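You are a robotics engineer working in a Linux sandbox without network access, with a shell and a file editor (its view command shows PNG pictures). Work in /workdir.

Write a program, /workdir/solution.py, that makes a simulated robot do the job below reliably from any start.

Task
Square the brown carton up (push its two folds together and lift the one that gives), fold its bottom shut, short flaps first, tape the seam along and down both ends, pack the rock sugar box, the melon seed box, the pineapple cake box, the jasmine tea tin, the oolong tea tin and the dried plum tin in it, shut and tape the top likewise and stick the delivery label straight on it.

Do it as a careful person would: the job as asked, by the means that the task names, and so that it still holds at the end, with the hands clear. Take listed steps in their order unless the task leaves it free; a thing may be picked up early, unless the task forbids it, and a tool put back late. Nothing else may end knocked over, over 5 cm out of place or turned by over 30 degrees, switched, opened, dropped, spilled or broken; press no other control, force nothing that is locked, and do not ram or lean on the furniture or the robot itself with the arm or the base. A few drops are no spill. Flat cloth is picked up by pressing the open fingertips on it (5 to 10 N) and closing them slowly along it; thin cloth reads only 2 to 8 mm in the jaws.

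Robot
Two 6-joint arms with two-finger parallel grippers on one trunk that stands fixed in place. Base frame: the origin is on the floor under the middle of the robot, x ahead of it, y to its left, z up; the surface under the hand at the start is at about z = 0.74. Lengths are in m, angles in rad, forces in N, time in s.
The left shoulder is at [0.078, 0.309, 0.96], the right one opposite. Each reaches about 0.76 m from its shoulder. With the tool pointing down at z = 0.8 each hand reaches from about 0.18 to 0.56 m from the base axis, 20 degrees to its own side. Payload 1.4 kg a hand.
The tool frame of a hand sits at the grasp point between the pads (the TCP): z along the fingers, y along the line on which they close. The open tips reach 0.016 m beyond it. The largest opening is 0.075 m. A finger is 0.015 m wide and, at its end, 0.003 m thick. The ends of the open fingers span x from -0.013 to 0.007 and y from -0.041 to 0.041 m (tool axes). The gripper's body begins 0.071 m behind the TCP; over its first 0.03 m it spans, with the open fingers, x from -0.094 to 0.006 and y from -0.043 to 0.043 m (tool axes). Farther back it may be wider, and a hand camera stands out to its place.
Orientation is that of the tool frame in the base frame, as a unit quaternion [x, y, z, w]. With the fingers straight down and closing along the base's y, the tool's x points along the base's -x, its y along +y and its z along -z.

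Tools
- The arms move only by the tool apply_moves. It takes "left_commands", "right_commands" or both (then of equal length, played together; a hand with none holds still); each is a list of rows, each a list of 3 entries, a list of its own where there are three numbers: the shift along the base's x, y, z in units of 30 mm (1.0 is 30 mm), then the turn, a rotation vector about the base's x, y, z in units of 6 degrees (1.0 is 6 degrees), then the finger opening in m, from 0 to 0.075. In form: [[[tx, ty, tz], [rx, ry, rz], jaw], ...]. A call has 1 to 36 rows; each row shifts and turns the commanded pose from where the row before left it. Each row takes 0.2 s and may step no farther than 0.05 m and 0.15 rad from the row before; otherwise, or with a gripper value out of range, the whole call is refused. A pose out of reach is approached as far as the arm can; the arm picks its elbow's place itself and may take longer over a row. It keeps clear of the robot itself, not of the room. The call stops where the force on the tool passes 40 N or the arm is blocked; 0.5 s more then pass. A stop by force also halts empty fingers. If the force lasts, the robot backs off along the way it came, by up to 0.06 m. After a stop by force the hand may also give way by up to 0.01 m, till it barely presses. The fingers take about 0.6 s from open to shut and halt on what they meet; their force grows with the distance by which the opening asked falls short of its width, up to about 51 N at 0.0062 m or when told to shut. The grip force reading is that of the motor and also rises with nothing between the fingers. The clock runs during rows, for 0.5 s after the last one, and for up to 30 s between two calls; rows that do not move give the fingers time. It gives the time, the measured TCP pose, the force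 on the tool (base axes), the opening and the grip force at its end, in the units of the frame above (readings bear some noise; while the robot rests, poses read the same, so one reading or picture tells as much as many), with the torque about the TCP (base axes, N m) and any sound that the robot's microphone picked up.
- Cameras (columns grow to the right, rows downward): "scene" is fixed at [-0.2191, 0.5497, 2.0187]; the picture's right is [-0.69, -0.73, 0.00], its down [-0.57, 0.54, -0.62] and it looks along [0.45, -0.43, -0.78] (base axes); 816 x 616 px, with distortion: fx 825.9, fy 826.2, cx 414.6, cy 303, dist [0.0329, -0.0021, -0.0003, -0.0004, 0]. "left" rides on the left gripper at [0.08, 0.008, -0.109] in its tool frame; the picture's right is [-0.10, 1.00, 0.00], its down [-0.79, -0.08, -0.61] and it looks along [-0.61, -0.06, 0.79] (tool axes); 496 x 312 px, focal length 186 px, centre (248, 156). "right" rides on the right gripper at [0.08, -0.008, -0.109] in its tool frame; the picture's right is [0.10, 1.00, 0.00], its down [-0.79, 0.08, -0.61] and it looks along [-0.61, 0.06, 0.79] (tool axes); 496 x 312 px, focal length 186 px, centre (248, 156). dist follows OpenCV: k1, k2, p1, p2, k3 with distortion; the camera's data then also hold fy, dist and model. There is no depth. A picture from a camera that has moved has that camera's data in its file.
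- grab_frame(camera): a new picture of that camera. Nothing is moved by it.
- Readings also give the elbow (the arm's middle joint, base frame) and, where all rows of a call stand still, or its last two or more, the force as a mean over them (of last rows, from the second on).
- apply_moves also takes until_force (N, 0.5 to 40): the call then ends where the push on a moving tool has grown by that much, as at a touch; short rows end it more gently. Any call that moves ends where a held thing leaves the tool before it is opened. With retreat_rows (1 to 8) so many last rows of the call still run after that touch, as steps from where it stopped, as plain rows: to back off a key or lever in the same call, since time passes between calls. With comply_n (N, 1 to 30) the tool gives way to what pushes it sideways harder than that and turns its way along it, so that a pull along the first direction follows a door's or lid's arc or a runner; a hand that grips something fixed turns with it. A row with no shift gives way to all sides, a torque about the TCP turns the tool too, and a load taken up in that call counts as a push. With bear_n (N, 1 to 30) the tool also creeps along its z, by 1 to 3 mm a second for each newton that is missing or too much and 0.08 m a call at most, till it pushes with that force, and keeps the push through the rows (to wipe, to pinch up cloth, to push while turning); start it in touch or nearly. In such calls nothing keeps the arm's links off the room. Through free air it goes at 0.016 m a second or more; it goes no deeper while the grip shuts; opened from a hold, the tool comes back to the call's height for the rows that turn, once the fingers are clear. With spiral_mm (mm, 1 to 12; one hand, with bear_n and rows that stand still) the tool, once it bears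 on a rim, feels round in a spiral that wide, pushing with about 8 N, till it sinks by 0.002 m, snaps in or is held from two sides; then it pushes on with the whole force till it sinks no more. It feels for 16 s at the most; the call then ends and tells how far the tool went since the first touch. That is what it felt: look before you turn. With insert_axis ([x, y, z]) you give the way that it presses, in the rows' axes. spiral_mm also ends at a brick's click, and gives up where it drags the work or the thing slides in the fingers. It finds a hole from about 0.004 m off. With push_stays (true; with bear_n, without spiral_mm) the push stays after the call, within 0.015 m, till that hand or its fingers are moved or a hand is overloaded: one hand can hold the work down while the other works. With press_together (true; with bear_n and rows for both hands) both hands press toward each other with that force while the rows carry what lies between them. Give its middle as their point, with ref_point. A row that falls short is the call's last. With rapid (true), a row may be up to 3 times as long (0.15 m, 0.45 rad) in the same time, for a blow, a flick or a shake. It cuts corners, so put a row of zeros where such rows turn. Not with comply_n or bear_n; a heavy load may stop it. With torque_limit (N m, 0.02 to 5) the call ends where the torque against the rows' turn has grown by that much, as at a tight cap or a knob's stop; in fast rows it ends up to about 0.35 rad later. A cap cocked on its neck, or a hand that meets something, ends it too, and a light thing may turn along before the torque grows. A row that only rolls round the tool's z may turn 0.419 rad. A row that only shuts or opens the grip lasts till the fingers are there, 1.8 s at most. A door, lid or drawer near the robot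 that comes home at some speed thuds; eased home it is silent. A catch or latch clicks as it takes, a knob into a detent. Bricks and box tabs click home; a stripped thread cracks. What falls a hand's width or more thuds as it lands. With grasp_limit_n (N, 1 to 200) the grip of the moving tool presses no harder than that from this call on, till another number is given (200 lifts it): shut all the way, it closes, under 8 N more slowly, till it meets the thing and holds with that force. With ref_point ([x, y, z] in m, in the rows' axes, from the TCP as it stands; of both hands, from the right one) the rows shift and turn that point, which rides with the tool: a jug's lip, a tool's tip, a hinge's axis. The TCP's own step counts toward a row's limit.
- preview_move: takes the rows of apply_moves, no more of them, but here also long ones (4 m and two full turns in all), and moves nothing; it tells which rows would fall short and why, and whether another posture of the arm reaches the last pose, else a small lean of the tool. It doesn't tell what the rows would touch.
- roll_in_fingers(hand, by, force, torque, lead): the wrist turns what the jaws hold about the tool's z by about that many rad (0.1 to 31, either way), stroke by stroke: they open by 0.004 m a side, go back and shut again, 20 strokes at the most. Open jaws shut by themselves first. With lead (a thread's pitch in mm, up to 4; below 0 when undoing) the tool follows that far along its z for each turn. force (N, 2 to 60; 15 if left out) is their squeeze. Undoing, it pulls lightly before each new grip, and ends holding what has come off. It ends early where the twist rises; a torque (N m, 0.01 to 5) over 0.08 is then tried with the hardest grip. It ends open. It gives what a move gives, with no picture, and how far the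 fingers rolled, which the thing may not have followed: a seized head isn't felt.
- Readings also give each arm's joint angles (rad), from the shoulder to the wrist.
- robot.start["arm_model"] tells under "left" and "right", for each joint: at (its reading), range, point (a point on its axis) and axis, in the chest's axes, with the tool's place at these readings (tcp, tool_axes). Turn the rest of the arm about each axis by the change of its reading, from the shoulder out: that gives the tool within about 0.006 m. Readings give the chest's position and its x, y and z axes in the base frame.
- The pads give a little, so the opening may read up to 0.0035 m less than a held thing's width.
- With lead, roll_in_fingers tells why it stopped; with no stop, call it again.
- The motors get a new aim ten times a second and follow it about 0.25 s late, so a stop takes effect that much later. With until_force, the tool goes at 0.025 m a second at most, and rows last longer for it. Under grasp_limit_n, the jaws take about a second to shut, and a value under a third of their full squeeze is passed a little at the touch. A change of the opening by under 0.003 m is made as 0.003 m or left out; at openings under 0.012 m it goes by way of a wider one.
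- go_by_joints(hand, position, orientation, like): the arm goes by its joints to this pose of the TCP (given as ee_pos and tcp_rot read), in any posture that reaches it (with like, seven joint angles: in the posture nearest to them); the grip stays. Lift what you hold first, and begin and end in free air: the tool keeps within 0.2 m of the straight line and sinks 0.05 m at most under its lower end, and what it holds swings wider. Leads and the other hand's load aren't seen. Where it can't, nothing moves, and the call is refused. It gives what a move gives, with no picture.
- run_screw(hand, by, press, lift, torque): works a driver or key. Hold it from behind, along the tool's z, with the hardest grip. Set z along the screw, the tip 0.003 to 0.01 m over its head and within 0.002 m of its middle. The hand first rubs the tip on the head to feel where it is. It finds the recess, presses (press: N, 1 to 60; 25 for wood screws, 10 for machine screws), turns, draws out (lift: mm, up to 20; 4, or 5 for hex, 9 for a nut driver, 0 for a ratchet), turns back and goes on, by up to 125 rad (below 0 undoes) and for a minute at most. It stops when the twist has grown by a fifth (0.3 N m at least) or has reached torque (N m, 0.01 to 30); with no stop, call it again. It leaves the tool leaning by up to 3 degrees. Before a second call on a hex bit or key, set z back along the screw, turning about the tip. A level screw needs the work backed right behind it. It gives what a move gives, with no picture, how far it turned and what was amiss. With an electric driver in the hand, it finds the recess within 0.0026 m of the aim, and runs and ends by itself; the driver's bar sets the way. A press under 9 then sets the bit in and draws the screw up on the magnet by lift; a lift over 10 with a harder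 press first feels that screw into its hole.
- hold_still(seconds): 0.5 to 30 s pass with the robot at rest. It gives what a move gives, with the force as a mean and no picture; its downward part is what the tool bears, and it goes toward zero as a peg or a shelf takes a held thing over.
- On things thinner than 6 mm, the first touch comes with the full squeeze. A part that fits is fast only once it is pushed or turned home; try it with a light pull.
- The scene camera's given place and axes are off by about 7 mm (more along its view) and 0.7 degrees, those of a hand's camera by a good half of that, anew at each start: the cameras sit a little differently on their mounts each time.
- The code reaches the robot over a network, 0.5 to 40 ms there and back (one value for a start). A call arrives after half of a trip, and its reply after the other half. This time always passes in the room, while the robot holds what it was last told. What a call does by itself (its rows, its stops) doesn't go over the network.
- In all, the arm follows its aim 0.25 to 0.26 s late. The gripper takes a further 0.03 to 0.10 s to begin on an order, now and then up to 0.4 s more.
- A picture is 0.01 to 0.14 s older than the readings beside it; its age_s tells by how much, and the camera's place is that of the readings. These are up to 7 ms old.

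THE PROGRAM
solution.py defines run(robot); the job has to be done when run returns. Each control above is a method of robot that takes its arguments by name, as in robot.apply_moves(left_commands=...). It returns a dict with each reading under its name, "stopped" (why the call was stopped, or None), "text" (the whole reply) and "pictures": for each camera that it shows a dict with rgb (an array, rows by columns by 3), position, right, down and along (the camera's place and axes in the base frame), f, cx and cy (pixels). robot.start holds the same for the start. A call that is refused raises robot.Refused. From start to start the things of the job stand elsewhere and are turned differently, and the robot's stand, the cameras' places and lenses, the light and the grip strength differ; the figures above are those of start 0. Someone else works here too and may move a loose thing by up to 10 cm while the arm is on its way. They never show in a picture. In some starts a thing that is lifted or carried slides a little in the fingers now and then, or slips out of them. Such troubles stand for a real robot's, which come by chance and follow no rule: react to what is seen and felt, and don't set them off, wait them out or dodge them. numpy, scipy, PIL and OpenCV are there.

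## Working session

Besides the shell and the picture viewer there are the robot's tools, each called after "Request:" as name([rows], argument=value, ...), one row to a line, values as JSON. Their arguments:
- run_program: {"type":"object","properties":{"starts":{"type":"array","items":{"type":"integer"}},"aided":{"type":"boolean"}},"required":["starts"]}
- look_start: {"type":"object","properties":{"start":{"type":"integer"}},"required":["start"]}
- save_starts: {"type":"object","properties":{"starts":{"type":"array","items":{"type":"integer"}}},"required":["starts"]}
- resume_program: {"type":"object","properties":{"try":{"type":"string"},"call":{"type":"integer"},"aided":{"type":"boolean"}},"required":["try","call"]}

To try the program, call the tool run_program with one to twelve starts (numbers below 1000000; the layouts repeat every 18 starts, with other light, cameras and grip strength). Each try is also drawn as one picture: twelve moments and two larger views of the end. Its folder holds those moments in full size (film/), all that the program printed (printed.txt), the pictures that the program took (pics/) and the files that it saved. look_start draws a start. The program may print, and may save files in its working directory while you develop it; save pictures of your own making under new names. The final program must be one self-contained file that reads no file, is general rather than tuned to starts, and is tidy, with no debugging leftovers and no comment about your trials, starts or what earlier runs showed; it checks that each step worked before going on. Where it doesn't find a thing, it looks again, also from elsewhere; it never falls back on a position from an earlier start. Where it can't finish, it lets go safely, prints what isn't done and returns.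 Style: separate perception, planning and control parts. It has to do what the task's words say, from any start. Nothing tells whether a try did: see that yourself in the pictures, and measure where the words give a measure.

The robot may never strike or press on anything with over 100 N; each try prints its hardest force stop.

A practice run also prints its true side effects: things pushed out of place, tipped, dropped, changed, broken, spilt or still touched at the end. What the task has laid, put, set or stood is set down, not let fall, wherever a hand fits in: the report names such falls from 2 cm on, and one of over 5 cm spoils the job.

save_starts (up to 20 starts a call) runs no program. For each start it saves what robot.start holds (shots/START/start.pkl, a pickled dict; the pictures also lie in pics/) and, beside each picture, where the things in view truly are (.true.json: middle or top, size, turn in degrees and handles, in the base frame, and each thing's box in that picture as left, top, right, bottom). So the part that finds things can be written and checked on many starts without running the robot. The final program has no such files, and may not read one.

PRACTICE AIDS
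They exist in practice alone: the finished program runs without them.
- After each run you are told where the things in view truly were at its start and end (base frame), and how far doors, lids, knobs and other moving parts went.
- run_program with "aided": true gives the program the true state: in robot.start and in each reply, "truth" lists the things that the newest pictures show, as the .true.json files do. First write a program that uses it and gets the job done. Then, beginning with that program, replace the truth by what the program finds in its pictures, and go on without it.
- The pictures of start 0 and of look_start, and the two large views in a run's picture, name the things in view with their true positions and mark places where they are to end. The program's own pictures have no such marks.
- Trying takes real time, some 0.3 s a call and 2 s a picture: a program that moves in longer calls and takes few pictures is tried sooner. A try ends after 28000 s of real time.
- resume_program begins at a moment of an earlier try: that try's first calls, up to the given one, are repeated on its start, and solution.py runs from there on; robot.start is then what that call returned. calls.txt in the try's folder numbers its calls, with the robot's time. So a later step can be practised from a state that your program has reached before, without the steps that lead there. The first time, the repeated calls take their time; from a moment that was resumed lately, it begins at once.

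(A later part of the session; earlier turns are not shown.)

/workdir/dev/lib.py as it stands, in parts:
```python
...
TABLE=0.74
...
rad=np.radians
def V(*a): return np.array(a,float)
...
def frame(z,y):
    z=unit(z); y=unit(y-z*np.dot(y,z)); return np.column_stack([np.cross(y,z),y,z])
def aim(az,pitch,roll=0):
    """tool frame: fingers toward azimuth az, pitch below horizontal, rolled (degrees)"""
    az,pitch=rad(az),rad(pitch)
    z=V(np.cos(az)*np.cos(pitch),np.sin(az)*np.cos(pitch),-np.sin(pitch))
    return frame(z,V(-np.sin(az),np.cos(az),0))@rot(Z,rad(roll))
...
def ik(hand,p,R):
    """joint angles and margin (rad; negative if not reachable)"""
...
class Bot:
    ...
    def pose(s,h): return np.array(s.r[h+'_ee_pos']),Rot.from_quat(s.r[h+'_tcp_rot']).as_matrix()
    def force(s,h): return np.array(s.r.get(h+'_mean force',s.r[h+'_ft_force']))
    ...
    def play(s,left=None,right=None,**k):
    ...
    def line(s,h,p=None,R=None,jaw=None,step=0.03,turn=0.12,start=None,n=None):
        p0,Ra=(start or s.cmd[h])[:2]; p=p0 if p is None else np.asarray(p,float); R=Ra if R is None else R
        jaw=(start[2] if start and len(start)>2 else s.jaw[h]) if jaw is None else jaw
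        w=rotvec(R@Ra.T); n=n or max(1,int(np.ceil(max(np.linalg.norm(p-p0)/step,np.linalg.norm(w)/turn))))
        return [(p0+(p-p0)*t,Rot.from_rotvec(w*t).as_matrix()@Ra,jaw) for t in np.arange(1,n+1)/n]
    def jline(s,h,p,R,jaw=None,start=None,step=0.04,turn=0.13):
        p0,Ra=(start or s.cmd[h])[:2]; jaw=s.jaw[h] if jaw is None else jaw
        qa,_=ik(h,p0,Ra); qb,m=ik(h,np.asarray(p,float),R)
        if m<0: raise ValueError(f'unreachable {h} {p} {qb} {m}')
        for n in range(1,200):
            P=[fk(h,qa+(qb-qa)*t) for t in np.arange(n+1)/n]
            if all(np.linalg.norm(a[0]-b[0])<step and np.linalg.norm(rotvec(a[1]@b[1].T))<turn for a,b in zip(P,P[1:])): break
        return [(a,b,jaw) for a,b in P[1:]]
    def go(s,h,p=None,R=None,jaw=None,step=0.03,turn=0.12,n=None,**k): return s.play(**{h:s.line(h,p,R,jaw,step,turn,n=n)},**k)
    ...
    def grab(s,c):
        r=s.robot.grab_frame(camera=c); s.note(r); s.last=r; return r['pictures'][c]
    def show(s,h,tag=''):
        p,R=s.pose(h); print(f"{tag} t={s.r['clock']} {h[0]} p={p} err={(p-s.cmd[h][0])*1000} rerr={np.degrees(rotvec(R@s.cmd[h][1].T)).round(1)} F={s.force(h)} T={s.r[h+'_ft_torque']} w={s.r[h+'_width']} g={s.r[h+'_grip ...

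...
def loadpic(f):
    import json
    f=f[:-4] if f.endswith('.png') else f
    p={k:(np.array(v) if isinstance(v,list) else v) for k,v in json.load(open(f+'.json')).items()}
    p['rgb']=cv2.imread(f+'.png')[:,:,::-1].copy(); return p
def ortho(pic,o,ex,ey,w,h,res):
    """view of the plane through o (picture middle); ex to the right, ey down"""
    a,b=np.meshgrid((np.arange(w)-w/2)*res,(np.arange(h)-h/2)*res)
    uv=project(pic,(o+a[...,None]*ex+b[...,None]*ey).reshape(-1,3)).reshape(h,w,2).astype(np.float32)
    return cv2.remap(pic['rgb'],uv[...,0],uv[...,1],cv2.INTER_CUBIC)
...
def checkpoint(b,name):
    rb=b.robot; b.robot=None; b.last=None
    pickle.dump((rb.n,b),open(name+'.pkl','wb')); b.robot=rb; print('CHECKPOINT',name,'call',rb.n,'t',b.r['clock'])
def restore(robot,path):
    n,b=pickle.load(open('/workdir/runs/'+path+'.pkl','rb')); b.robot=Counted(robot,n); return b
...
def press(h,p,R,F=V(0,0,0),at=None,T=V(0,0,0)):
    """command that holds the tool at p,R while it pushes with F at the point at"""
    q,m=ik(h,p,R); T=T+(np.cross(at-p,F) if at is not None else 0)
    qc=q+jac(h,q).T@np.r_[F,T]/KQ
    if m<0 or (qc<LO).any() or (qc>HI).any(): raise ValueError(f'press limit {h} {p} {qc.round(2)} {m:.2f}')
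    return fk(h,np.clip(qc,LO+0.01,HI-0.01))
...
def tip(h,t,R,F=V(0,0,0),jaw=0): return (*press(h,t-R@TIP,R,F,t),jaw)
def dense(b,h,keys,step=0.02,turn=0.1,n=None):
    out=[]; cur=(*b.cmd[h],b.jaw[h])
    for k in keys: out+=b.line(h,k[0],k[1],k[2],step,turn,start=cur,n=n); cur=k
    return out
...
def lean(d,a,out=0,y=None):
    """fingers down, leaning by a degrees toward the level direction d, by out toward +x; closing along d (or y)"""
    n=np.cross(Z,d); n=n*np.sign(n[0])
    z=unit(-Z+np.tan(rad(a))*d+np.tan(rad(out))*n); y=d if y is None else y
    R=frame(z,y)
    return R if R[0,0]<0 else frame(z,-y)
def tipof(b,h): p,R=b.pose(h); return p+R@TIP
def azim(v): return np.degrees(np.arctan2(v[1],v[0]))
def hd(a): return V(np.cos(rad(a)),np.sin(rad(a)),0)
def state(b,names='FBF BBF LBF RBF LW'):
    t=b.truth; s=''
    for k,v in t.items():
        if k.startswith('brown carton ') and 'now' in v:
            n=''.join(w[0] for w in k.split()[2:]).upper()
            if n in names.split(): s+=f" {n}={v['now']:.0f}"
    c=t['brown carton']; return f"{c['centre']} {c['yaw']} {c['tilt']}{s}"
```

```bash
cd /workdir
cat > solution.py <<'E'
import sys; sys.path.insert(0,'/workdir/dev')
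from lib import *
def run(robot):
    b=restore(robot,'020_start0/b'); T=b.truth
    c=T['brown carton']; e=hd(c['yaw']); f=np.cross(Z,e); M=V(*c['centre'])
    G=M-0.05*e; G[2]=0.967
    for s in (1,-1):
        R=frame(np.cos(rad(40))*-Z+np.sin(rad(40))*e,s*f); print(ik('left',G,R))
        if ik('left',G,R)[1]>0.1: break
    b.play(left=b.jline('left',G+0.06*Z-0.03*e,R,0.05)); b.go('left',G); b.go('left',jaw=0,n=4)
    b.go('left',*press('left',G,R,-3*Z),n=3); b.show('left'); print(state(b))
    h='right'; B=M+0.11*e; B[2]=0.913; H=B+0.05*f; n=-e
    def key(be,Ft,a,r0=0.055):
        r=np.cos(rad(be))*Z+np.sin(rad(be))*n; tg=np.cos(rad(be))*n-np.sin(rad(be))*Z
        return tip(h,H+r0*r-0.005*tg,lean(n,a,25),Ft*tg)
    b.play(**{h:b.jline(h,*key(-30,0,30,0.09))})
    for be,Ft,a in ((-20,0,30),(0,1,30),(10,3,30),(20,4,30),(30,5,30),(45,5,25),(60,5,20),(75,5,10),(90,5,5),(110,5,0),(130,5,0),(110,0,0),(90,0,0),(60,0,0),(30,0,0)):
        b.play(**{h:dense(b,h,[key(be,Ft,a)],n=4)}); b.go(h,n=2)
        print(be,b.force(h),b.force('left'),state(b))
        if be in (20,130): b.grab('scene'); b.grab(h)
    b.go(h,b.cmd[h][0]+0.03*Z-0.1*n,lean(-n,0,45))
    b.grab('scene'); b.go('left',n=1); print(state(b))
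    checkpoint(b,'b')
E
```

```text
(no output)
```

Request:
resume_program(try="020_start0", call=88, aided=true)

```text
start 0: the program ran to its end; ended at 148 s after 42 calls; force stops 0; side effects: tea carton front bottom is still touched; picture: runs/023_start0/film.png
truly, at the start (base frame, m): brown carton middle [0.411, -0.158, 0.742], turned -86.0 degrees; rock sugar box middle [0.603, 0.145, 0.758], turned 8.0 degrees; brown carton inside top [0.366, -0.162, 0.818], turned -86.0 degrees; melon seed box middle [0.45, 0.15, 0.759], turned 157.0 degrees; pineapple cake box middle [0.66, -0.007, 0.755], turned -118.0 degrees; jasmine tea tin middle [0.34, 0.171, 0.76], turned -101.0 degrees; oolong tea tin middle [0.47, 0.046, 0.76], turned 104.0 degrees; dried plum tin middle [0.544, 0.015, 0.757], turned -81.0 degrees; delivery label middle [0.629, -0.14, 0.815], turned -90.0 degrees; brown carton front bottom flap middle [0.322, -0.165, 0.742], turned to 0.0 degrees (shut 90.0, open 0.0); brown carton left bottom flap middle [0.324, -0.13, 0.748], turned to 0.0 degrees (shut 90.0, open 0.0); brown carton back bottom flap middle [0.333, -0.314, 0.751], turned to 0.0 degrees (shut 90.0, open 0.0); brown carton left wall middle [0.408, -0.123, 0.748], turned to 2.0 degrees (shut 90.0, open 0.0); brown carton back wall middle [0.422, -0.308, 0.751], turned to 178.0 degrees (shut 90.0, open 0.0); brown carton front top flap middle [0.5, -0.152, 0.742], turned to 0.0 degrees (shut 90.0, open 0.0); brown carton left top flap middle [0.493, -0.117, 0.748], turned to 0.0 degrees (shut 90.0, open 0.0)
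truly, at the end (base frame, m): brown carton middle [0.308, -0.065, 0.866], turned -76.0 degrees; rock sugar box middle [0.603, 0.145, 0.758], turned 8.0 degrees; melon seed box middle [0.449, 0.151, 0.759], turned 155.0 degrees; pineapple cake box middle [0.66, -0.007, 0.755], turned -118.0 degrees; jasmine tea tin middle [0.34, 0.171, 0.76], turned -101.0 degrees; oolong tea tin middle [0.482, 0.103, 0.76], turned 111.0 degrees; dried plum tin middle [0.58, 0.035, 0.757], turned -88.0 degrees; delivery label middle [0.63, -0.14, 0.821], turned -90.0 degrees; brown carton front bottom flap middle [0.309, -0.065, 0.955], turned to 0.5 degrees (shut 90.0, open 0.0); brown carton left bottom flap middle [0.355, 0.067, 0.951], turned to 0.2 degrees (shut 90.0, open 0.0); brown carton right bottom flap middle [0.404, -0.138, 0.949], turned to 18.4 degrees (shut 90.0, open 0.0); brown carton left wall middle [0.355, 0.068, 0.866], turned to 94.8 degrees (shut 90.0, open 0.0); brown carton back bottom flap middle [0.457, -0.016, 0.955], turned to -4.2 degrees (shut 90.0, open 0.0); brown carton right wall middle [0.408, -0.15, 0.866], turned to 94.8 degrees (shut 90.0, open 0.0); brown carton back wall middle [0.454, -0.017, 0.866], turned to 85.2 degrees (shut 90.0, open 0.0); brown carton front top flap middle [0.308, -0.065, 0.778], turned to 0.0 degrees (shut 90.0, open 0.0)
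truly, parts that move: brown carton front bottom flap turns from 90 (shut) to 0 (open) degrees: 0 at the start, -2.1 to 1.3 on the way, 0.5 at the end; brown carton left bottom flap turns from 90 (shut) to 0 (open) degrees: 0 at the start, 0 to 0.2 on the way, 0.2 at the end; brown carton back bottom flap turns from 90 (shut) to 0 (open) degrees: 0 at the start, -4.2 to 0 on the way, -4.2 at the end; brown carton left wall turns from 90 (shut) to 0 (open) degrees: 2 at the start, 2 to 99.4 on the way, 94.8 at the end; brown carton back wall turns from 90 (shut) to 0 (open) degrees: 178 at the start, 80.6 to 178 on the way, 85.2 at the end; brown carton front top flap turns from 90 (shut) to 0 (open) degrees: 0 at the start, 0 to 1.6 on the way, 0 at the end; brown carton left top flap turns from 90 (shut) to 0 (open) degrees: 0 at the start, 0 to 0.2 on the way, 0.2 at the end; brown carton right bottom flap turns from 90 (shut) to 0 (open) degrees: 1.2 at the start, 1.2 to 35.9 on the way, 18.4 at the end
(array([ 0.8418,  0.101 ,  1.8679,  0.5531,  1.2256, -0.4429]), np.float64(0.9829355371335865))
 t=111.4 l p=[ 0.2972 -0.023   0.9671] err=[ 4.5321 -6.8736 13.5062] rerr=[-2.9 -2.2 -0.3] F=[-0.8  0.3  1.5] T=[0.03, -0.01, -0.06] w=0.0026 g=50.9
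[0.308, -0.075, 0.866] -77.0 90 FBF=1 LBF=0 BBF=-4 LW=74 RBF=1
-20 [ 0.5  -0.03  0.16] [-0.41  0.22  3.16] [0.308, -0.075, 0.866] -77.0 90 FBF=1 LBF=0 BBF=-4 LW=74 RBF=1
0 [ 0.21 -0.71 -0.42] [-0.12  1.02  2.94] [0.308, -0.075, 0.866] -77.0 90 FBF=1 LBF=0 BBF=-4 LW=83 RBF=2
10 [ 1.13 -2.54 -0.07] [-0.57  1.57  3.13] [0.308, -0.075, 0.866] -77.0 90 FBF=1 LBF=0 BBF=-4 LW=94 RBF=5
20 [ 0.88 -3.37  1.6 ] [-0.59  1.94  3.52] [0.308, -0.075, 0.866] -77.0 90 FBF=1 LBF=0 BBF=-4 LW=97 RBF=10
30 [ 1.57 -5.33  2.64] [-0.71  2.28  3.75] [0.308, -0.075, 0.866] -77.0 90 FBF=1 LBF=0 BBF=-4 LW=98 RBF=11
45 [ 1.82 -6.75  4.22] [-1.05  2.7   3.79] [0.309, -0.074, 0.866] -77.0 90 FBF=1 LBF=0 BBF=-4 LW=98 RBF=11
60 [ 2.34 -7.97  6.78] [-1.89  3.1   4.61] [0.309, -0.074, 0.866] -77.0 90 FBF=0 LBF=0 BBF=-4 LW=99 RBF=13
75 [ 1.03 -7.49  8.36] [-2.72  4.7   4.9 ] [0.311, -0.071, 0.866] -77.0 90 FBF=-1 LBF=0 BBF=-4 LW=98 RBF=22
90 [ 0.54 -7.09 12.84] [-2.38  4.53  5.01] [0.312, -0.07, 0.866] -77.0 90 FBF=-2 LBF=0 BBF=-4 LW=98 RBF=28
110 [ 1.41 -6.68 15.17] [-2.86  4.43  5.14] [0.314, -0.069, 0.866] -77.0 90 FBF=-2 LBF=0 BBF=-4 LW=97 RBF=34
130 [ 0.01 -3.99 17.78] [-1.36  2.58  3.92] [0.314, -0.068, 0.866] -76.0 90 FBF=-2 LBF=0 BBF=-4 LW=97 RBF=36
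110 [ 2.47 -7.36  5.53] [-2.93  5.3   5.12] [0.311, -0.066, 0.866] -76.0 90 FBF=-1 LBF=0 BBF=-4 LW=96 RBF=36
90 [ 1.61 -5.56  1.5 ] [-2.38  4.69  5.37] [0.309, -0.065, 0.866] -76.0 90 FBF=-1 LBF=0 BBF=-4 LW=95 RBF=36
60 [ 0.97 -2.34  0.5 ] [-1.66  3.46  4.42] [0.309, -0.065, 0.866] -76.0 90 FBF=-0 LBF=0 BBF=-4 LW=95 RBF=35
30 [-0.14  0.12 -0.03] [-0.57  2.43  4.51] [0.308, -0.065, 0.866] -76.0 90 FBF=0 LBF=0 BBF=-4 LW=95 RBF=18
[0.308, -0.065, 0.866] -76.0 90 FBF=0 LBF=0 BBF=-4 LW=95 RBF=18
CHECKPOINT b call 130 t 148.2
```

```bash
cd /workdir; python3 dev/mont.py $(ls runs/023_start0/pics/*.png | tail -5) -c 3 -s 1.2 -k 280,150,700,460
```

```text
(no output)
```

View /workdir/v/a.png

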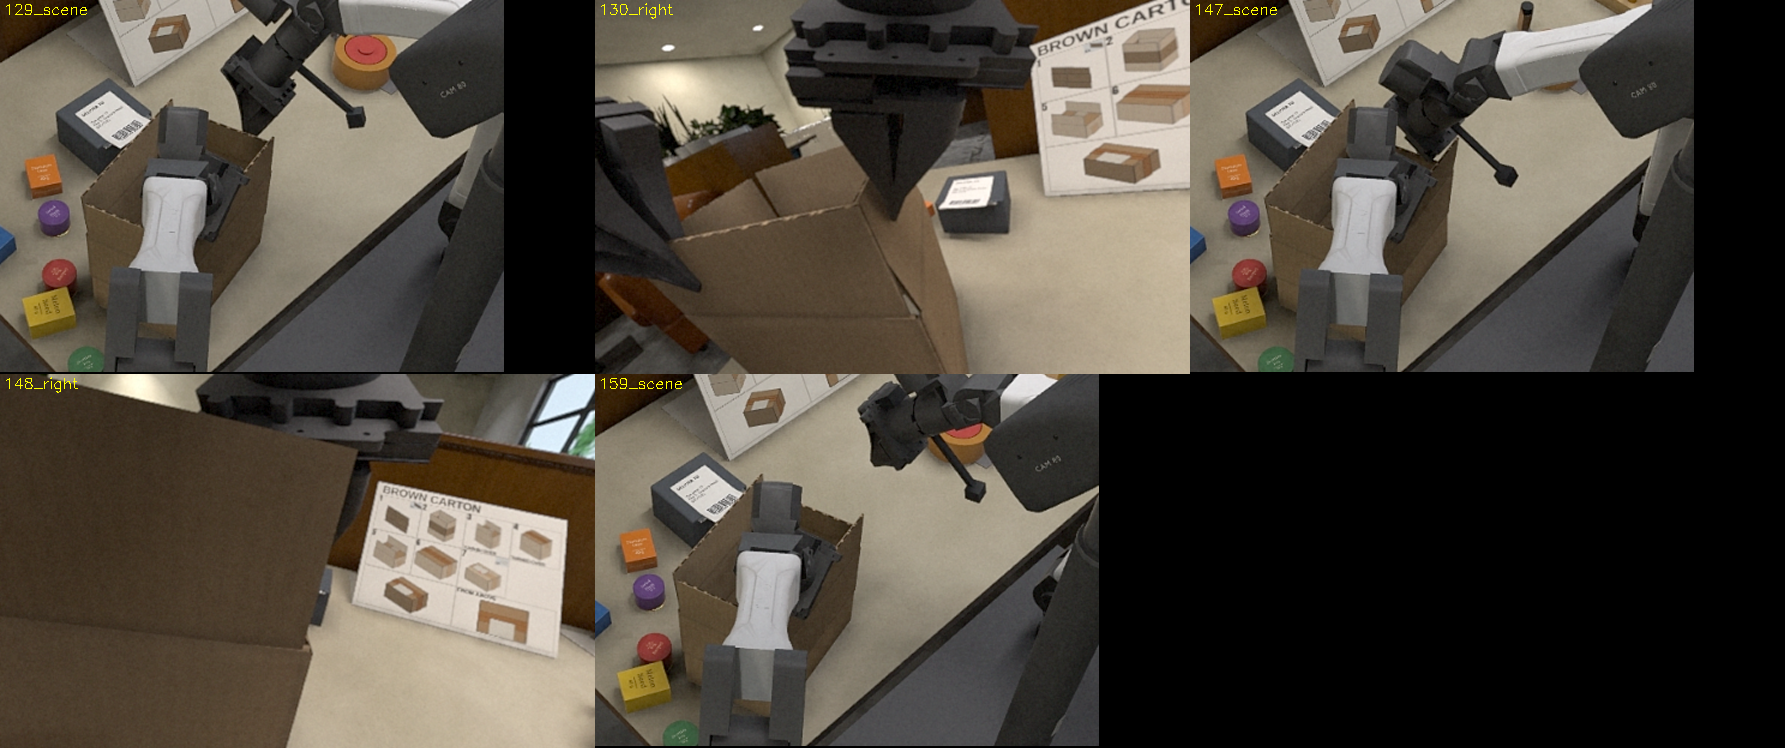

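```bash
cd /workdir
cat > solution.py <<'E'
import sys; sys.path.insert(0,'/workdir/dev')
from lib import *
def run(robot):
    b=restore(robot,'020_start0/b'); T=b.truth
    c=T['brown carton']; e=hd(c['yaw']); f=np.cross(Z,e); M=V(*c['centre'])
    G=M-0.06*e; G[2]=0.967
    R=frame(np.cos(rad(40))*-Z+np.sin(rad(40))*e,f)
    b.play(left=b.jline('left',G+0.06*Z-0.03*e,R,0.05)); b.go('left',G); b.go('left',jaw=0,n=4)
    b.go('left',*press('left',G,R,-3*Z),n=3); print(state(b)); b.go('left',n=1); checkpoint(b,'a')
    c=T['brown carton']; e=hd(c['yaw']); f=np.cross(Z,e); M=V(*c['centre'])
    h='right'; B=M+0.11*e; B[2]=0.913; n=-e
    def key(be,Ft,a,d,r0=0.06):
        r=np.cos(rad(be))*Z+np.sin(rad(be))*n; tg=np.cos(rad(be))*n-np.sin(rad(be))*Z
        return tip(h,B+d*f+r0*r-0.005*tg,lean(n,a,np.interp(be,[40,90],[20,5])),Ft*tg)
    b.play(**{h:b.jline(h,*key(-30,0,30,0.025,0.09))})
    for be,Ft,a,d in ((-20,0,30,.025),(0,1,30,.025),(10,3,30,.025),(20,4,30,.025),(30,5,30,.025),(45,5,25,.025),(60,5,20,.035),(75,5,10,.05),(90,5,5,.05),(110,5,0,.05),(130,5,0,.05),(110,0,0,.05),(90,0,0,.05),(60,0,0,.05),(30,0,0,.05)):
        b.play(**{h:dense(b,h,[key(be,Ft,a,d)],n=4)}); b.go(h,n=2)
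        t=tipof(b,h)-B; F=b.force(h)
        print(be,F,'r',(t@n*1000).round(),(t[2]*1000).round(),(t@f*1000).round(),'M',round(-F@n*t[2]+F[2]*(t@n),2),state(b))
        if be in (45,130): b.grab('scene'); b.grab(h)
    b.go(h,b.cmd[h][0]+0.03*Z-0.1*n,lean(-n,0,45))
    b.grab('scene'); b.go('left',n=1); print(state(b))
    checkpoint(b,'b')
E
```

```text
(no output)
```

Request:
resume_program(try="020_start0", call=88, aided=true)

```text
start 0: the program ran to its end; ended at 149 s after 43 calls; force stops 0; side effects: tea carton front bottom is still touched; picture: runs/024_start0/film.png
truly, at the start (base frame, m): brown carton middle [0.411, -0.158, 0.742], turned -86.0 degrees; rock sugar box middle [0.603, 0.145, 0.758], turned 8.0 degrees; brown carton inside top [0.366, -0.162, 0.818], turned -86.0 degrees; melon seed box middle [0.45, 0.15, 0.759], turned 157.0 degrees; pineapple cake box middle [0.66, -0.007, 0.755], turned -118.0 degrees; jasmine tea tin middle [0.34, 0.171, 0.76], turned -101.0 degrees; oolong tea tin middle [0.47, 0.046, 0.76], turned 104.0 degrees; dried plum tin middle [0.544, 0.015, 0.757], turned -81.0 degrees; delivery label middle [0.629, -0.14, 0.815], turned -90.0 degrees; brown carton front bottom flap middle [0.322, -0.165, 0.742], turned to 0.0 degrees (shut 90.0, open 0.0); brown carton left bottom flap middle [0.324, -0.13, 0.748], turned to 0.0 degrees (shut 90.0, open 0.0); brown carton back bottom flap middle [0.333, -0.314, 0.751], turned to 0.0 degrees (shut 90.0, open 0.0); brown carton left wall middle [0.408, -0.123, 0.748], turned to 2.0 degrees (shut 90.0, open 0.0); brown carton back wall middle [0.422, -0.308, 0.751], turned to 178.0 degrees (shut 90.0, open 0.0); brown carton front top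 flap middle [0.5, -0.152, 0.742], turned to 0.0 degrees (shut 90.0, open 0.0); brown carton left top flap middle [0.493, -0.117, 0.748], turned to 0.0 degrees (shut 90.0, open 0.0)
truly, at the end (base frame, m): brown carton middle [0.31, -0.074, 0.866], turned -77.0 degrees; rock sugar box middle [0.603, 0.145, 0.758], turned 8.0 degrees; melon seed box middle [0.449, 0.151, 0.759], turned 155.0 degrees; pineapple cake box middle [0.66, -0.007, 0.755], turned -118.0 degrees; jasmine tea tin middle [0.34, 0.171, 0.76], turned -101.0 degrees; oolong tea tin middle [0.482, 0.103, 0.76], turned 111.0 degrees; dried plum tin middle [0.58, 0.035, 0.757], turned -88.0 degrees; delivery label middle [0.63, -0.14, 0.821], turned -90.0 degrees; brown carton front bottom flap middle [0.311, -0.074, 0.955], turned to 0.8 degrees (shut 90.0, open 0.0); brown carton left bottom flap middle [0.36, 0.05, 0.951], turned to -0.1 degrees (shut 90.0, open 0.0); brown carton left wall middle [0.36, 0.049, 0.866], turned to 87.4 degrees (shut 90.0, open 0.0); brown carton right bottom flap middle [0.404, -0.133, 0.925], turned to 72.1 degrees (shut 90.0, open 0.0); brown carton right wall middle [0.411, -0.168, 0.866], turned to 87.4 degrees (shut 90.0, open 0.0); brown carton back bottom flap middle [0.464, -0.045, 0.955], turned to -4.2 degrees (shut 90.0, open 0.0); brown carton back wall middle [0.461, -0.045, 0.866], turned to 92.6 degrees (shut 90.0, open 0.0); brown carton front top flap middle [0.31, -0.074, 0.778], turned to -0.9 degrees (shut 90.0, open 0.0)
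truly, parts that move: brown carton front bottom flap turns from 90 (shut) to 0 (open) degrees: 0 at the start, 0 to 1.4 on the way, 0.8 at the end; brown carton left bottom flap turns from 90 (shut) to 0 (open) degrees: 0 at the start, -0.1 to 0.2 on the way, -0.1 at the end; brown carton back bottom flap turns from 90 (shut) to 0 (open) degrees: 0 at the start, -4.2 to 0 on the way, -4.2 at the end; brown carton left wall turns from 90 (shut) to 0 (open) degrees: 2 at the start, 2 to 89.9 on the way, 87.4 at the end; brown carton back wall turns from 90 (shut) to 0 (open) degrees: 178 at the start, 90.1 to 178 on the way, 92.6 at the end; brown carton front top flap turns from 90 (shut) to 0 (open) degrees: 0 at the start, -1 to 1.5 on the way, -0.9 at the end; brown carton left top flap turns from 90 (shut) to 0 (open) degrees: 0 at the start, 0 to 0.2 on the way, 0.2 at the end; brown carton right bottom flap turns from 90 (shut) to 0 (open) degrees: 1.2 at the start, 1.2 to 133.7 on the way, 72.1 at the end
[0.308, -0.074, 0.866] -77.0 90 FBF=1 LBF=-0 BBF=-4 LW=72 RBF=1
CHECKPOINT a call 93 t 112.2
-20 [ 0.5  -0.5   0.46] r -27.0 55.0 27.0 M 0.02 [0.308, -0.075, 0.866] -77.0 90 FBF=1 LBF=-0 BBF=-4 LW=72 RBF=1
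0 [ 0.71 -0.63  0.06] r -5.0 59.0 25.0 M 0.05 [0.308, -0.075, 0.866] -77.0 90 FBF=1 LBF=-0 BBF=-4 LW=79 RBF=3
10 [ 1.1  -2.39  0.51] r 5.0 60.0 26.0 M 0.16 [0.308, -0.074, 0.866] -77.0 90 FBF=1 LBF=-0 BBF=-4 LW=88 RBF=8
20 [ 1.22 -4.57  1.94] r 13.0 58.0 26.0 M 0.3 [0.308, -0.074, 0.866] -77.0 90 FBF=1 LBF=-0 BBF=-4 LW=90 RBF=16
30 [ 1.03 -4.26  2.4 ] r 23.0 55.0 25.0 M 0.3 [0.308, -0.074, 0.866] -77.0 90 FBF=1 LBF=-0 BBF=-4 LW=90 RBF=26
45 [ 1.2  -3.45  2.62] r 36.0 46.0 25.0 M 0.26 [0.308, -0.074, 0.866] -77.0 90 FBF=1 LBF=-0 BBF=-4 LW=90 RBF=42
60 [-0.67 -2.88  2.64] r 47.0 31.0 26.0 M 0.21 [0.308, -0.074, 0.866] -77.0 90 FBF=1 LBF=-0 BBF=-4 LW=90 RBF=62
75 [-1.99 -1.84  2.37] r 53.0 16.0 30.0 M 0.15 [0.309, -0.074, 0.866] -77.0 90 FBF=1 LBF=-0 BBF=-4 LW=89 RBF=77
90 [-2.15 -1.37  2.97] r 54.0 2.0 32.0 M 0.16 [0.31, -0.074, 0.866] -77.0 90 FBF=1 LBF=-0 BBF=-4 LW=89 RBF=90
110 [-1.78  0.1   3.38] r 49.0 -17.0 34.0 M 0.17 [0.31, -0.074, 0.866] -77.0 90 FBF=1 LBF=-0 BBF=-4 LW=87 RBF=111
130 [-1.55  1.11  2.97] r 39.0 -35.0 36.0 M 0.16 [0.31, -0.074, 0.866] -77.0 90 FBF=1 LBF=-0 BBF=-4 LW=87 RBF=134
110 [-0.54 -0.24  0.78] r 56.0 -15.0 46.0 M 0.04 [0.31, -0.074, 0.866] -77.0 90 FBF=1 LBF=-0 BBF=-4 LW=87 RBF=109
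90 [ 0.07 -0.26  0.09] r 58.0 3.0 48.0 M 0.01 [0.31, -0.074, 0.866] -77.0 90 FBF=1 LBF=-0 BBF=-4 LW=87 RBF=90
60 [0.71 0.4  0.35] r 49.0 33.0 50.0 M 0.01 [0.31, -0.074, 0.866] -77.0 90 FBF=1 LBF=-0 BBF=-4 LW=87 RBF=72
30 [0.48 0.63 0.41] r 28.0 54.0 51.0 M -0.02 [0.31, -0.074, 0.866] -77.0 90 FBF=1 LBF=-0 BBF=-4 LW=87 RBF=72
[0.31, -0.074, 0.866] -77.0 90 FBF=1 LBF=-0 BBF=-4 LW=87 RBF=72
CHECKPOINT b call 131 t 149.2
```

```bash
cd /workdir
cat > solution.py <<'E'
import sys; sys.path.insert(0,'/workdir/dev')
from lib import *
def run(robot):
    b=restore(robot,'024_start0/b'); T=b.truth
    c=T['brown carton']; e=hd(c['yaw']); f=np.cross(Z,e); M=V(*c['centre'])
    b.go('left',*b.pose('left'),n=2); b.go('left',jaw=0.04,n=3); b.go('left',b.cmd['left'][0]+0.05*Z-0.05*e)
    h='left'; B=M-0.11*e; B[2]=0.913; n=e
    def key(be,Ft,a,d,r0=0.06):
        r=np.cos(rad(be))*Z+np.sin(rad(be))*n; tg=np.cos(rad(be))*n-np.sin(rad(be))*Z
        return tip(h,B+d*f+r0*r-0.005*tg,lean(n,a,np.interp(be,[40,90],[20,5])),Ft*tg)
    b.play(**{h:b.jline(h,*key(-30,0,30,0.04,0.1))})
    G=M+0.06*e; G[2]=0.967
    R=max((frame(np.cos(rad(40))*-Z-np.sin(rad(40))*e,s*f) for s in (1,-1)),key=lambda R:ik('right',G,R)[1]); print(ik('right',G,R))
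    b.play(right=b.jline('right',G+0.06*Z+0.03*e,R,0.05)); b.go('right',G); b.go('right',jaw=0,n=4)
    b.go('right',*press('right',G,R,-3*Z),n=3); print(state(b))
    for be,Ft,a,d in ((-20,0,30,.04),(0,1,30,.04),(20,4,30,.04),(45,4,25,.04),(75,3,10,.04),(110,3,0,.04),(130,3,0,.04),(90,0,0,.04),(30,0,0,.04)):
        b.play(**{h:dense(b,h,[key(be,Ft,a,d)],n=5)})
        print(be,b.force(h),state(b))
    b.go(h,b.cmd[h][0]+0.08*Z-0.03*n,lean(n,10,45))
    b.grab('scene'); b.go('left',n=1); checkpoint(b,'a')
    c=T['brown carton']; e=hd(c['yaw']); f=np.cross(Z,e); M=V(*c['centre'])
    B=M+0.152*f-0.03*e; B[2]=0.917; n=-f
    def key2(be,Ft,Fr=0):
        r=np.cos(rad(be))*Z+np.sin(rad(be))*n; tg=np.cos(rad(be))*n-np.sin(rad(be))*Z
        R=aim(azim(f)-35,np.interp(be,[0,90],[55,70]))
        t=B+0.055*r-tg*np.interp(be,[0,45],[0.022,0.004])
        return tip(h,t,R,Ft*tg-Fr*r)
    k=key2(-10,0); b.play(left=b.jline(h,k[0]+0.05*Z,k[1])); 
    for be,Ft in ((-10,0),(0,1),(10,4),(20,7),(30,7),(45,6),(60,5),(75,5),(90,5),(95,8)):
        b.play(**{h:dense(b,h,[key2(be,Ft)],n=4)}); b.go(h,n=2)
        print(be,b.force(h),state(b))
    b.grab('scene'); b.go('left',n=1); checkpoint(b,'b')
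E
```

```text
(no output)
```

Request:
resume_program(try="024_start0", call=131, aided=true)

```text
start 0: the program ran to its end; ended at 203 s after 43 calls; force stops 0; side effects: tea carton front bottom is still touched; tea carton back bottom is still touched; picture: runs/025_start0/film.png
truly, at the start (base frame, m): brown carton middle [0.411, -0.158, 0.742], turned -86.0 degrees; rock sugar box middle [0.603, 0.145, 0.758], turned 8.0 degrees; brown carton inside top [0.366, -0.162, 0.818], turned -86.0 degrees; melon seed box middle [0.45, 0.15, 0.759], turned 157.0 degrees; pineapple cake box middle [0.66, -0.007, 0.755], turned -118.0 degrees; jasmine tea tin middle [0.34, 0.171, 0.76], turned -101.0 degrees; oolong tea tin middle [0.47, 0.046, 0.76], turned 104.0 degrees; dried plum tin middle [0.544, 0.015, 0.757], turned -81.0 degrees; delivery label middle [0.629, -0.14, 0.815], turned -90.0 degrees; brown carton front bottom flap middle [0.322, -0.165, 0.742], turned to 0.0 degrees (shut 90.0, open 0.0); brown carton left bottom flap middle [0.324, -0.13, 0.748], turned to 0.0 degrees (shut 90.0, open 0.0); brown carton back bottom flap middle [0.333, -0.314, 0.751], turned to 0.0 degrees (shut 90.0, open 0.0); brown carton left wall middle [0.408, -0.123, 0.748], turned to 2.0 degrees (shut 90.0, open 0.0); brown carton back wall middle [0.422, -0.308, 0.751], turned to 178.0 degrees (shut 90.0, open 0.0); brown carton front top flap middle [0.5, -0.152, 0.742], turned to 0.0 degrees (shut 90.0, open 0.0); brown carton left top flap middle [0.493, -0.117, 0.748], turned to 0.0 degrees (shut 90.0, open 0.0)
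truly, at the end (base frame, m): brown carton middle [0.286, -0.079, 0.863], turned -75.0 degrees; rock sugar box middle [0.603, 0.145, 0.758], turned 8.0 degrees; brown carton inside top [0.359, -0.059, 0.909], turned -75.0 degrees; melon seed box middle [0.449, 0.151, 0.759], turned 155.0 degrees; pineapple cake box middle [0.66, -0.007, 0.755], turned -118.0 degrees; jasmine tea tin middle [0.34, 0.171, 0.76], turned -101.0 degrees; oolong tea tin middle [0.482, 0.103, 0.76], turned 111.0 degrees; dried plum tin middle [0.58, 0.035, 0.757], turned -88.0 degrees; delivery label middle [0.63, -0.14, 0.821], turned -90.0 degrees; brown carton back bottom flap middle [0.428, -0.042, 0.955], turned to 8.2 degrees (shut 90.0, open 0.0); brown carton front bottom flap middle [0.288, -0.078, 0.952], turned to 6.4 degrees (shut 90.0, open 0.0); brown carton right bottom flap middle [0.379, -0.133, 0.923], turned to 73.0 degrees (shut 90.0, open 0.0); brown carton left bottom flap middle [0.339, 0.014, 0.925], turned to 68.8 degrees (shut 90.0, open 0.0); brown carton back wall middle [0.434, -0.04, 0.866], turned to 90.4 degrees (shut 90.0, open 0.0); brown carton right wall middle [0.389, -0.168, 0.865], turned to 89.6 degrees (shut 90.0, open 0.0); brown carton left wall middle [0.331, 0.048, 0.865], turned to 89.6 degrees (shut 90.0, open 0.0)
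truly, parts that move: brown carton front bottom flap turns from 90 (shut) to 0 (open) degrees: 0 at the start, -0.1 to 6.5 on the way, 6.4 at the end; brown carton left bottom flap turns from 90 (shut) to 0 (open) degrees: 0 at the start, -0.1 to 135.1 on the way, 68.8 at the end; brown carton back bottom flap turns from 90 (shut) to 0 (open) degrees: 0 at the start, -4.4 to 8.2 on the way, 8.2 at the end; brown carton left wall turns from 90 (shut) to 0 (open) degrees: 2 at the start, 2 to 89.9 on the way, 89.6 at the end; brown carton back wall turns from 90 (shut) to 0 (open) degrees: 178 at the start, 90.1 to 178 on the way, 90.4 at the end; brown carton front top flap turns from 90 (shut) to 0 (open) degrees: 0 at the start, -1.3 to 16.4 on the way, 16.4 at the end; brown carton left top flap turns from 90 (shut) to 0 (open) degrees: 0 at the start, 0 to 0.2 on the way, 0.2 at the end; brown carton right bottom flap turns from 90 (shut) to 0 (open) degrees: 1.2 at the start, 1.2 to 133.7 on the way, 73 at the end
(array([0.1029, 0.1722, 1.9628, 1.11  , 0.8791, 1.4095]), np.float64(0.4259721379435697))
[0.309, -0.074, 0.866] -76.0 90 FBF=0 LBF=-0 BBF=-4 LW=87 RBF=72
-20 [0.7 0.4 0.4] [0.309, -0.074, 0.866] -76.0 90 FBF=0 LBF=-0 BBF=-4 LW=87 RBF=72
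0 [-1.1  1.7 -1.8] [0.309, -0.074, 0.866] -76.0 90 FBF=0 LBF=-0 BBF=-4 LW=87 RBF=72
20 [-1.4  4.7  0.8] [0.309, -0.074, 0.866] -76.0 90 FBF=0 LBF=15 BBF=-4 LW=86 RBF=72
45 [-1.9  3.9  4. ] [0.31, -0.074, 0.866] -76.0 90 FBF=0 LBF=38 BBF=-4 LW=86 RBF=72
75 [-1.3  1.   2.9] [0.311, -0.074, 0.866] -76.0 90 FBF=-0 LBF=72 BBF=-4 LW=87 RBF=72
110 [0.2 1.  2.7] [0.31, -0.074, 0.866] -76.0 90 FBF=0 LBF=110 BBF=-4 LW=88 RBF=72
130 [ 1.6 -1.7  2.7] [0.31, -0.074, 0.866] -76.0 90 FBF=0 LBF=135 BBF=-4 LW=88 RBF=72
90 [-1.9  1.7 -0.4] [0.31, -0.074, 0.866] -76.0 90 FBF=0 LBF=89 BBF=-4 LW=87 RBF=72
30 [ 0.9  0.3 -0.8] [0.31, -0.074, 0.866] -76.0 90 FBF=0 LBF=68 BBF=-4 LW=87 RBF=72
CHECKPOINT a call 151 t 179.0
-10 [ 1.23 -0.77  1.59] [0.31, -0.074, 0.866] -76.0 90 FBF=0 LBF=68 BBF=-4 LW=87 RBF=72
0 [1.67 0.3  0.47] [0.309, -0.074, 0.866] -76.0 90 FBF=1 LBF=68 BBF=-1 LW=88 RBF=72
10 [3.1  2.   2.36] [0.303, -0.075, 0.866] -76.0 90 FBF=3 LBF=68 BBF=8 LW=90 RBF=72
20 [5.19 2.73 4.58] [0.293, -0.077, 0.865] -75.0 88 FBF=6 LBF=68 BBF=8 LW=90 RBF=72
30 [6.49 3.09 5.65] [0.291, -0.078, 0.865] -75.0 88 FBF=6 LBF=68 BBF=8 LW=90 RBF=72
45 [6.35 3.93 6.6 ] [0.287, -0.079, 0.864] -75.0 89 FBF=6 LBF=69 BBF=8 LW=90 RBF=72
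60 [5.86 4.66 8.15] [0.286, -0.079, 0.863] -75.0 89 FBF=6 LBF=69 BBF=8 LW=90 RBF=73
75 [ 4.96  5.16 11.92] [0.286, -0.079, 0.863] -75.0 89 FBF=6 LBF=69 BBF=8 LW=90 RBF=73
90 [ 4.16  5.28 12.84] [0.286, -0.079, 0.863] -75.0 89 FBF=6 LBF=69 BBF=8 LW=90 RBF=73
95 [ 3.83  4.62 15.63] [0.286, -0.079, 0.863] -75.0 89 FBF=6 LBF=69 BBF=8 LW=90 RBF=73
CHECKPOINT b call 174 t 203.5
```

```bash
cd /workdir
cat > dev/lay.py <<'E'
from lib import *
import json,glob
import cv2
ims=[]
for s in range(18):
    T={}
    for f in glob.glob(f'/workdir/shots/{s}/pics/*.true.json'):
        for t in json.load(open(f))['things']: T[t['name']]=t
    pic=loadpic(f'/workdir/shots/{s}/pics/000_scene')
    res=0.004; im=ortho(pic,V(0.5,-0.15,TABLE),-Y,-X,300,200,res)[:,:,::-1].copy()
    im=(255*(im/255.)**0.7).astype(np.uint8)
    def px(p): return (int(150-(p[1]+0.15)/res),int(100-(p[0]-0.5)/res))
    for k,t in T.items():
        if 'size' in t and 'centre' in t:
            e=hd(t['yaw']); f=np.cross(Z,e); c=V(*t['centre']); a,b=t['size'][0]/2,t['size'][1]/2
            if k=='brown carton': c=c+0.075*e; a,b=0.185,0.125
            cv2.polylines(im,[np.array([px(c+i*a*e+j*b*f) for i,j in ((1,1),(1,-1),(-1,-1),(-1,1))])],True,(0,255,255),1)
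    for x in (0.2,0.4,0.6,0.8): cv2.line(im,px((x,0.45)),px((x,0.42)),(0,0,255))
    for y in (0.3,0,-0.3,-0.6): cv2.line(im,px((0.1,y)),px((0.13,y)),(0,0,255))
    c=T['brown carton']; cv2.putText(im,f"{s} {c['centre'][0]:.2f},{c['centre'][1]:.2f} {c['yaw']:.0f}",(2,12),0,0.45,(255,255,255),1); ims.append(im)
cv2.imwrite('/workdir/v/a.png',np.vstack([np.hstack(ims[i:i+6]) for i in (0,6,12)]))
E
cd dev; python3 lay.py
```

```text
Traceback (most recent call last):
  File "/workdir/dev/lay.py", line 20, in <module>
    c=T['brown carton']; cv2.putText(im,f"{s} {c['centre'][0]:.2f},{c['centre'][1]:.2f} {c['yaw']:.0f}",(2,12),0,0.45,(255,255,255),1); ims.append(im)
      ~^^^^^^^^^^^^^^^^
KeyError: 'brown carton'
```

View /workdir/v/a.png

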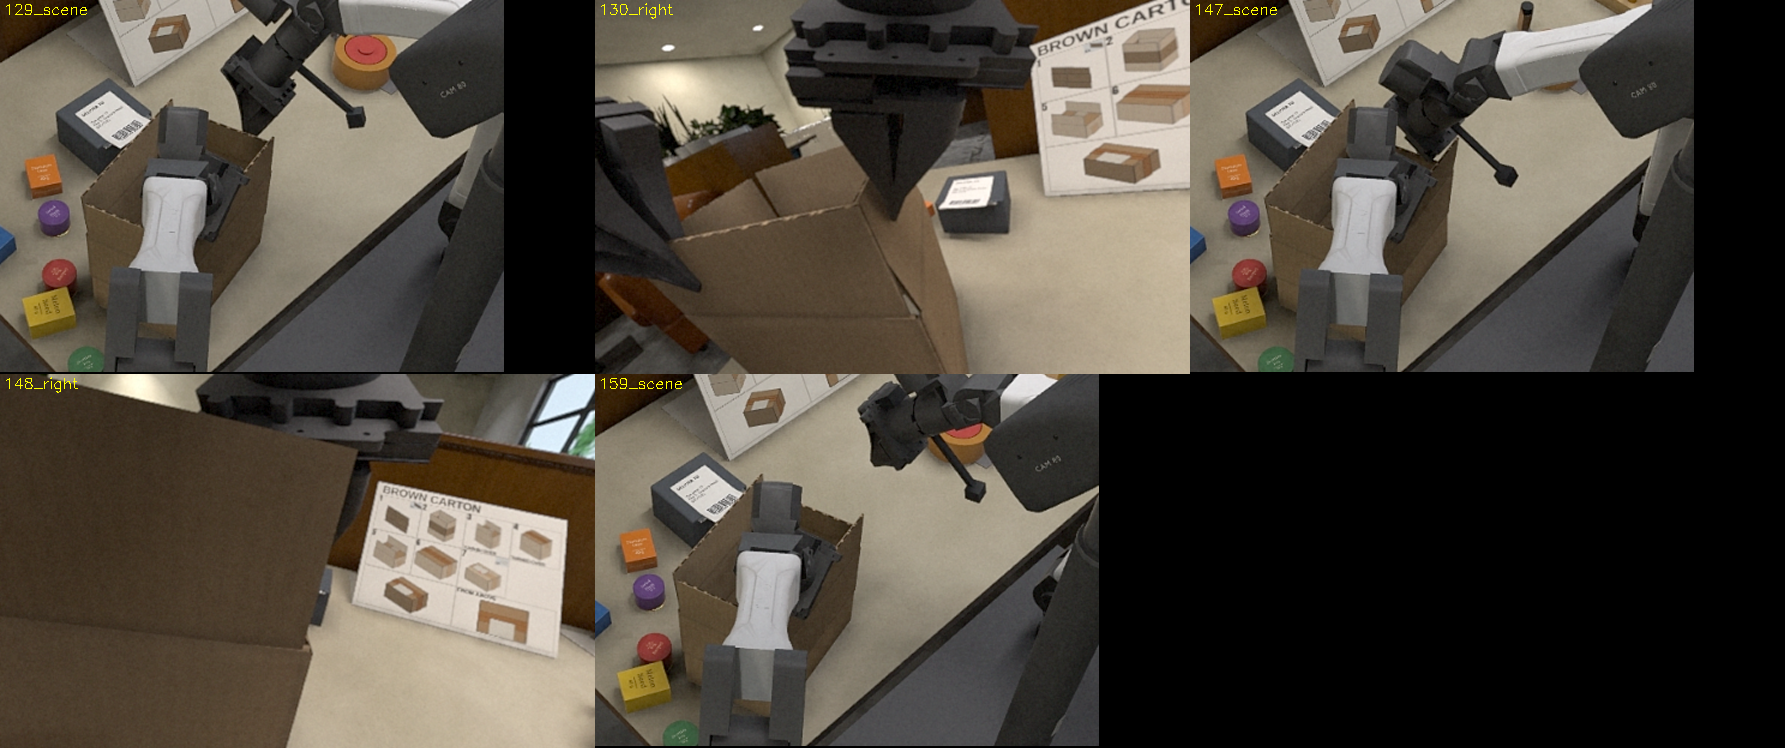

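```bash
cd /workdir/dev; python3 - <<'E'
s=open('lay.py').read()
s=s.replace("c=T['brown carton']; cv2","c=T.get('brown carton',{'centre':[0,0],'yaw':0}); cv2")
open('lay.py','w').write(s)
E
python3 lay.py && echo ok
```

```text
ok
```

View /workdir/v/a.png

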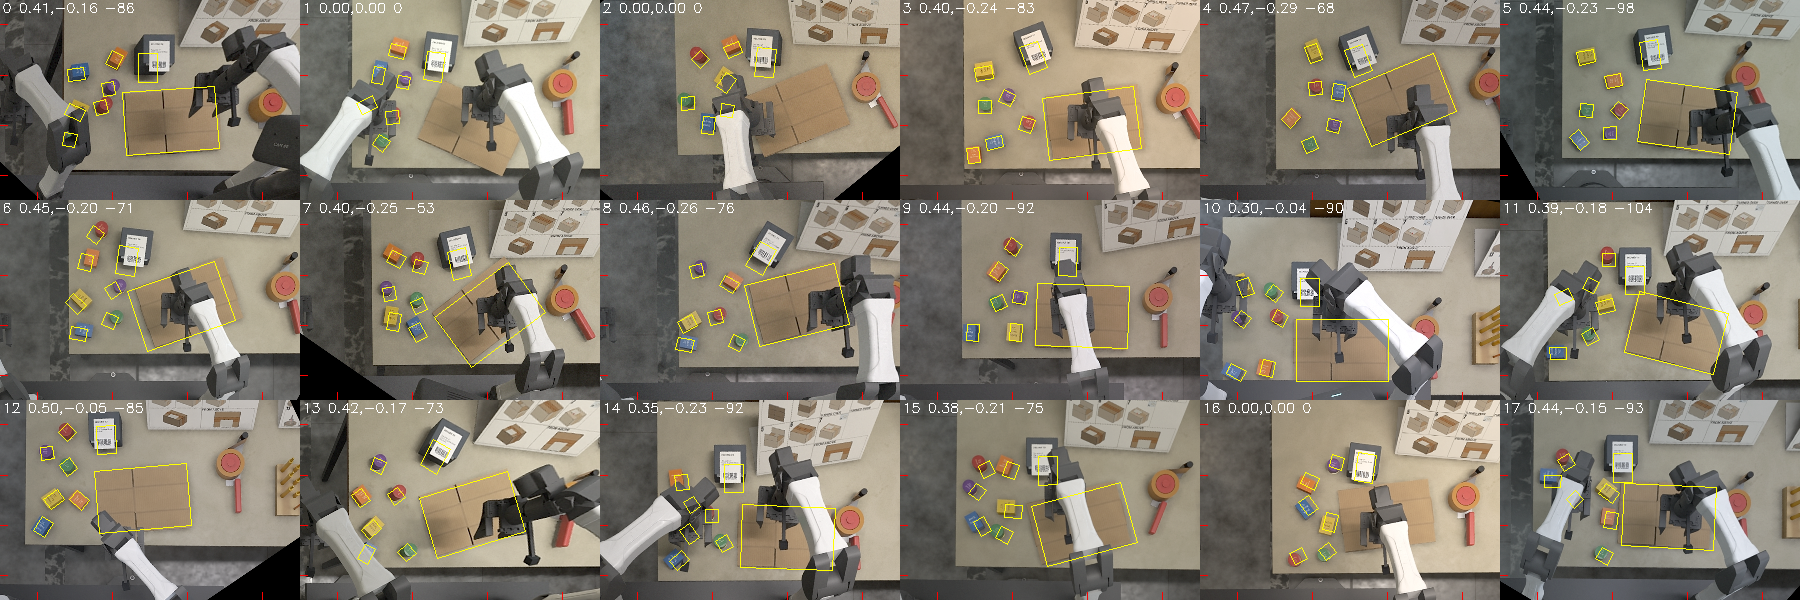

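```bash
cd /workdir; python3 dev/mont.py $(ls runs/025_start0/pics/*scene.png | tail -2) start0/pics/000_left.png -c 3 -s 1.5 -k 330,200,660,420
```

```text
(no output)
```

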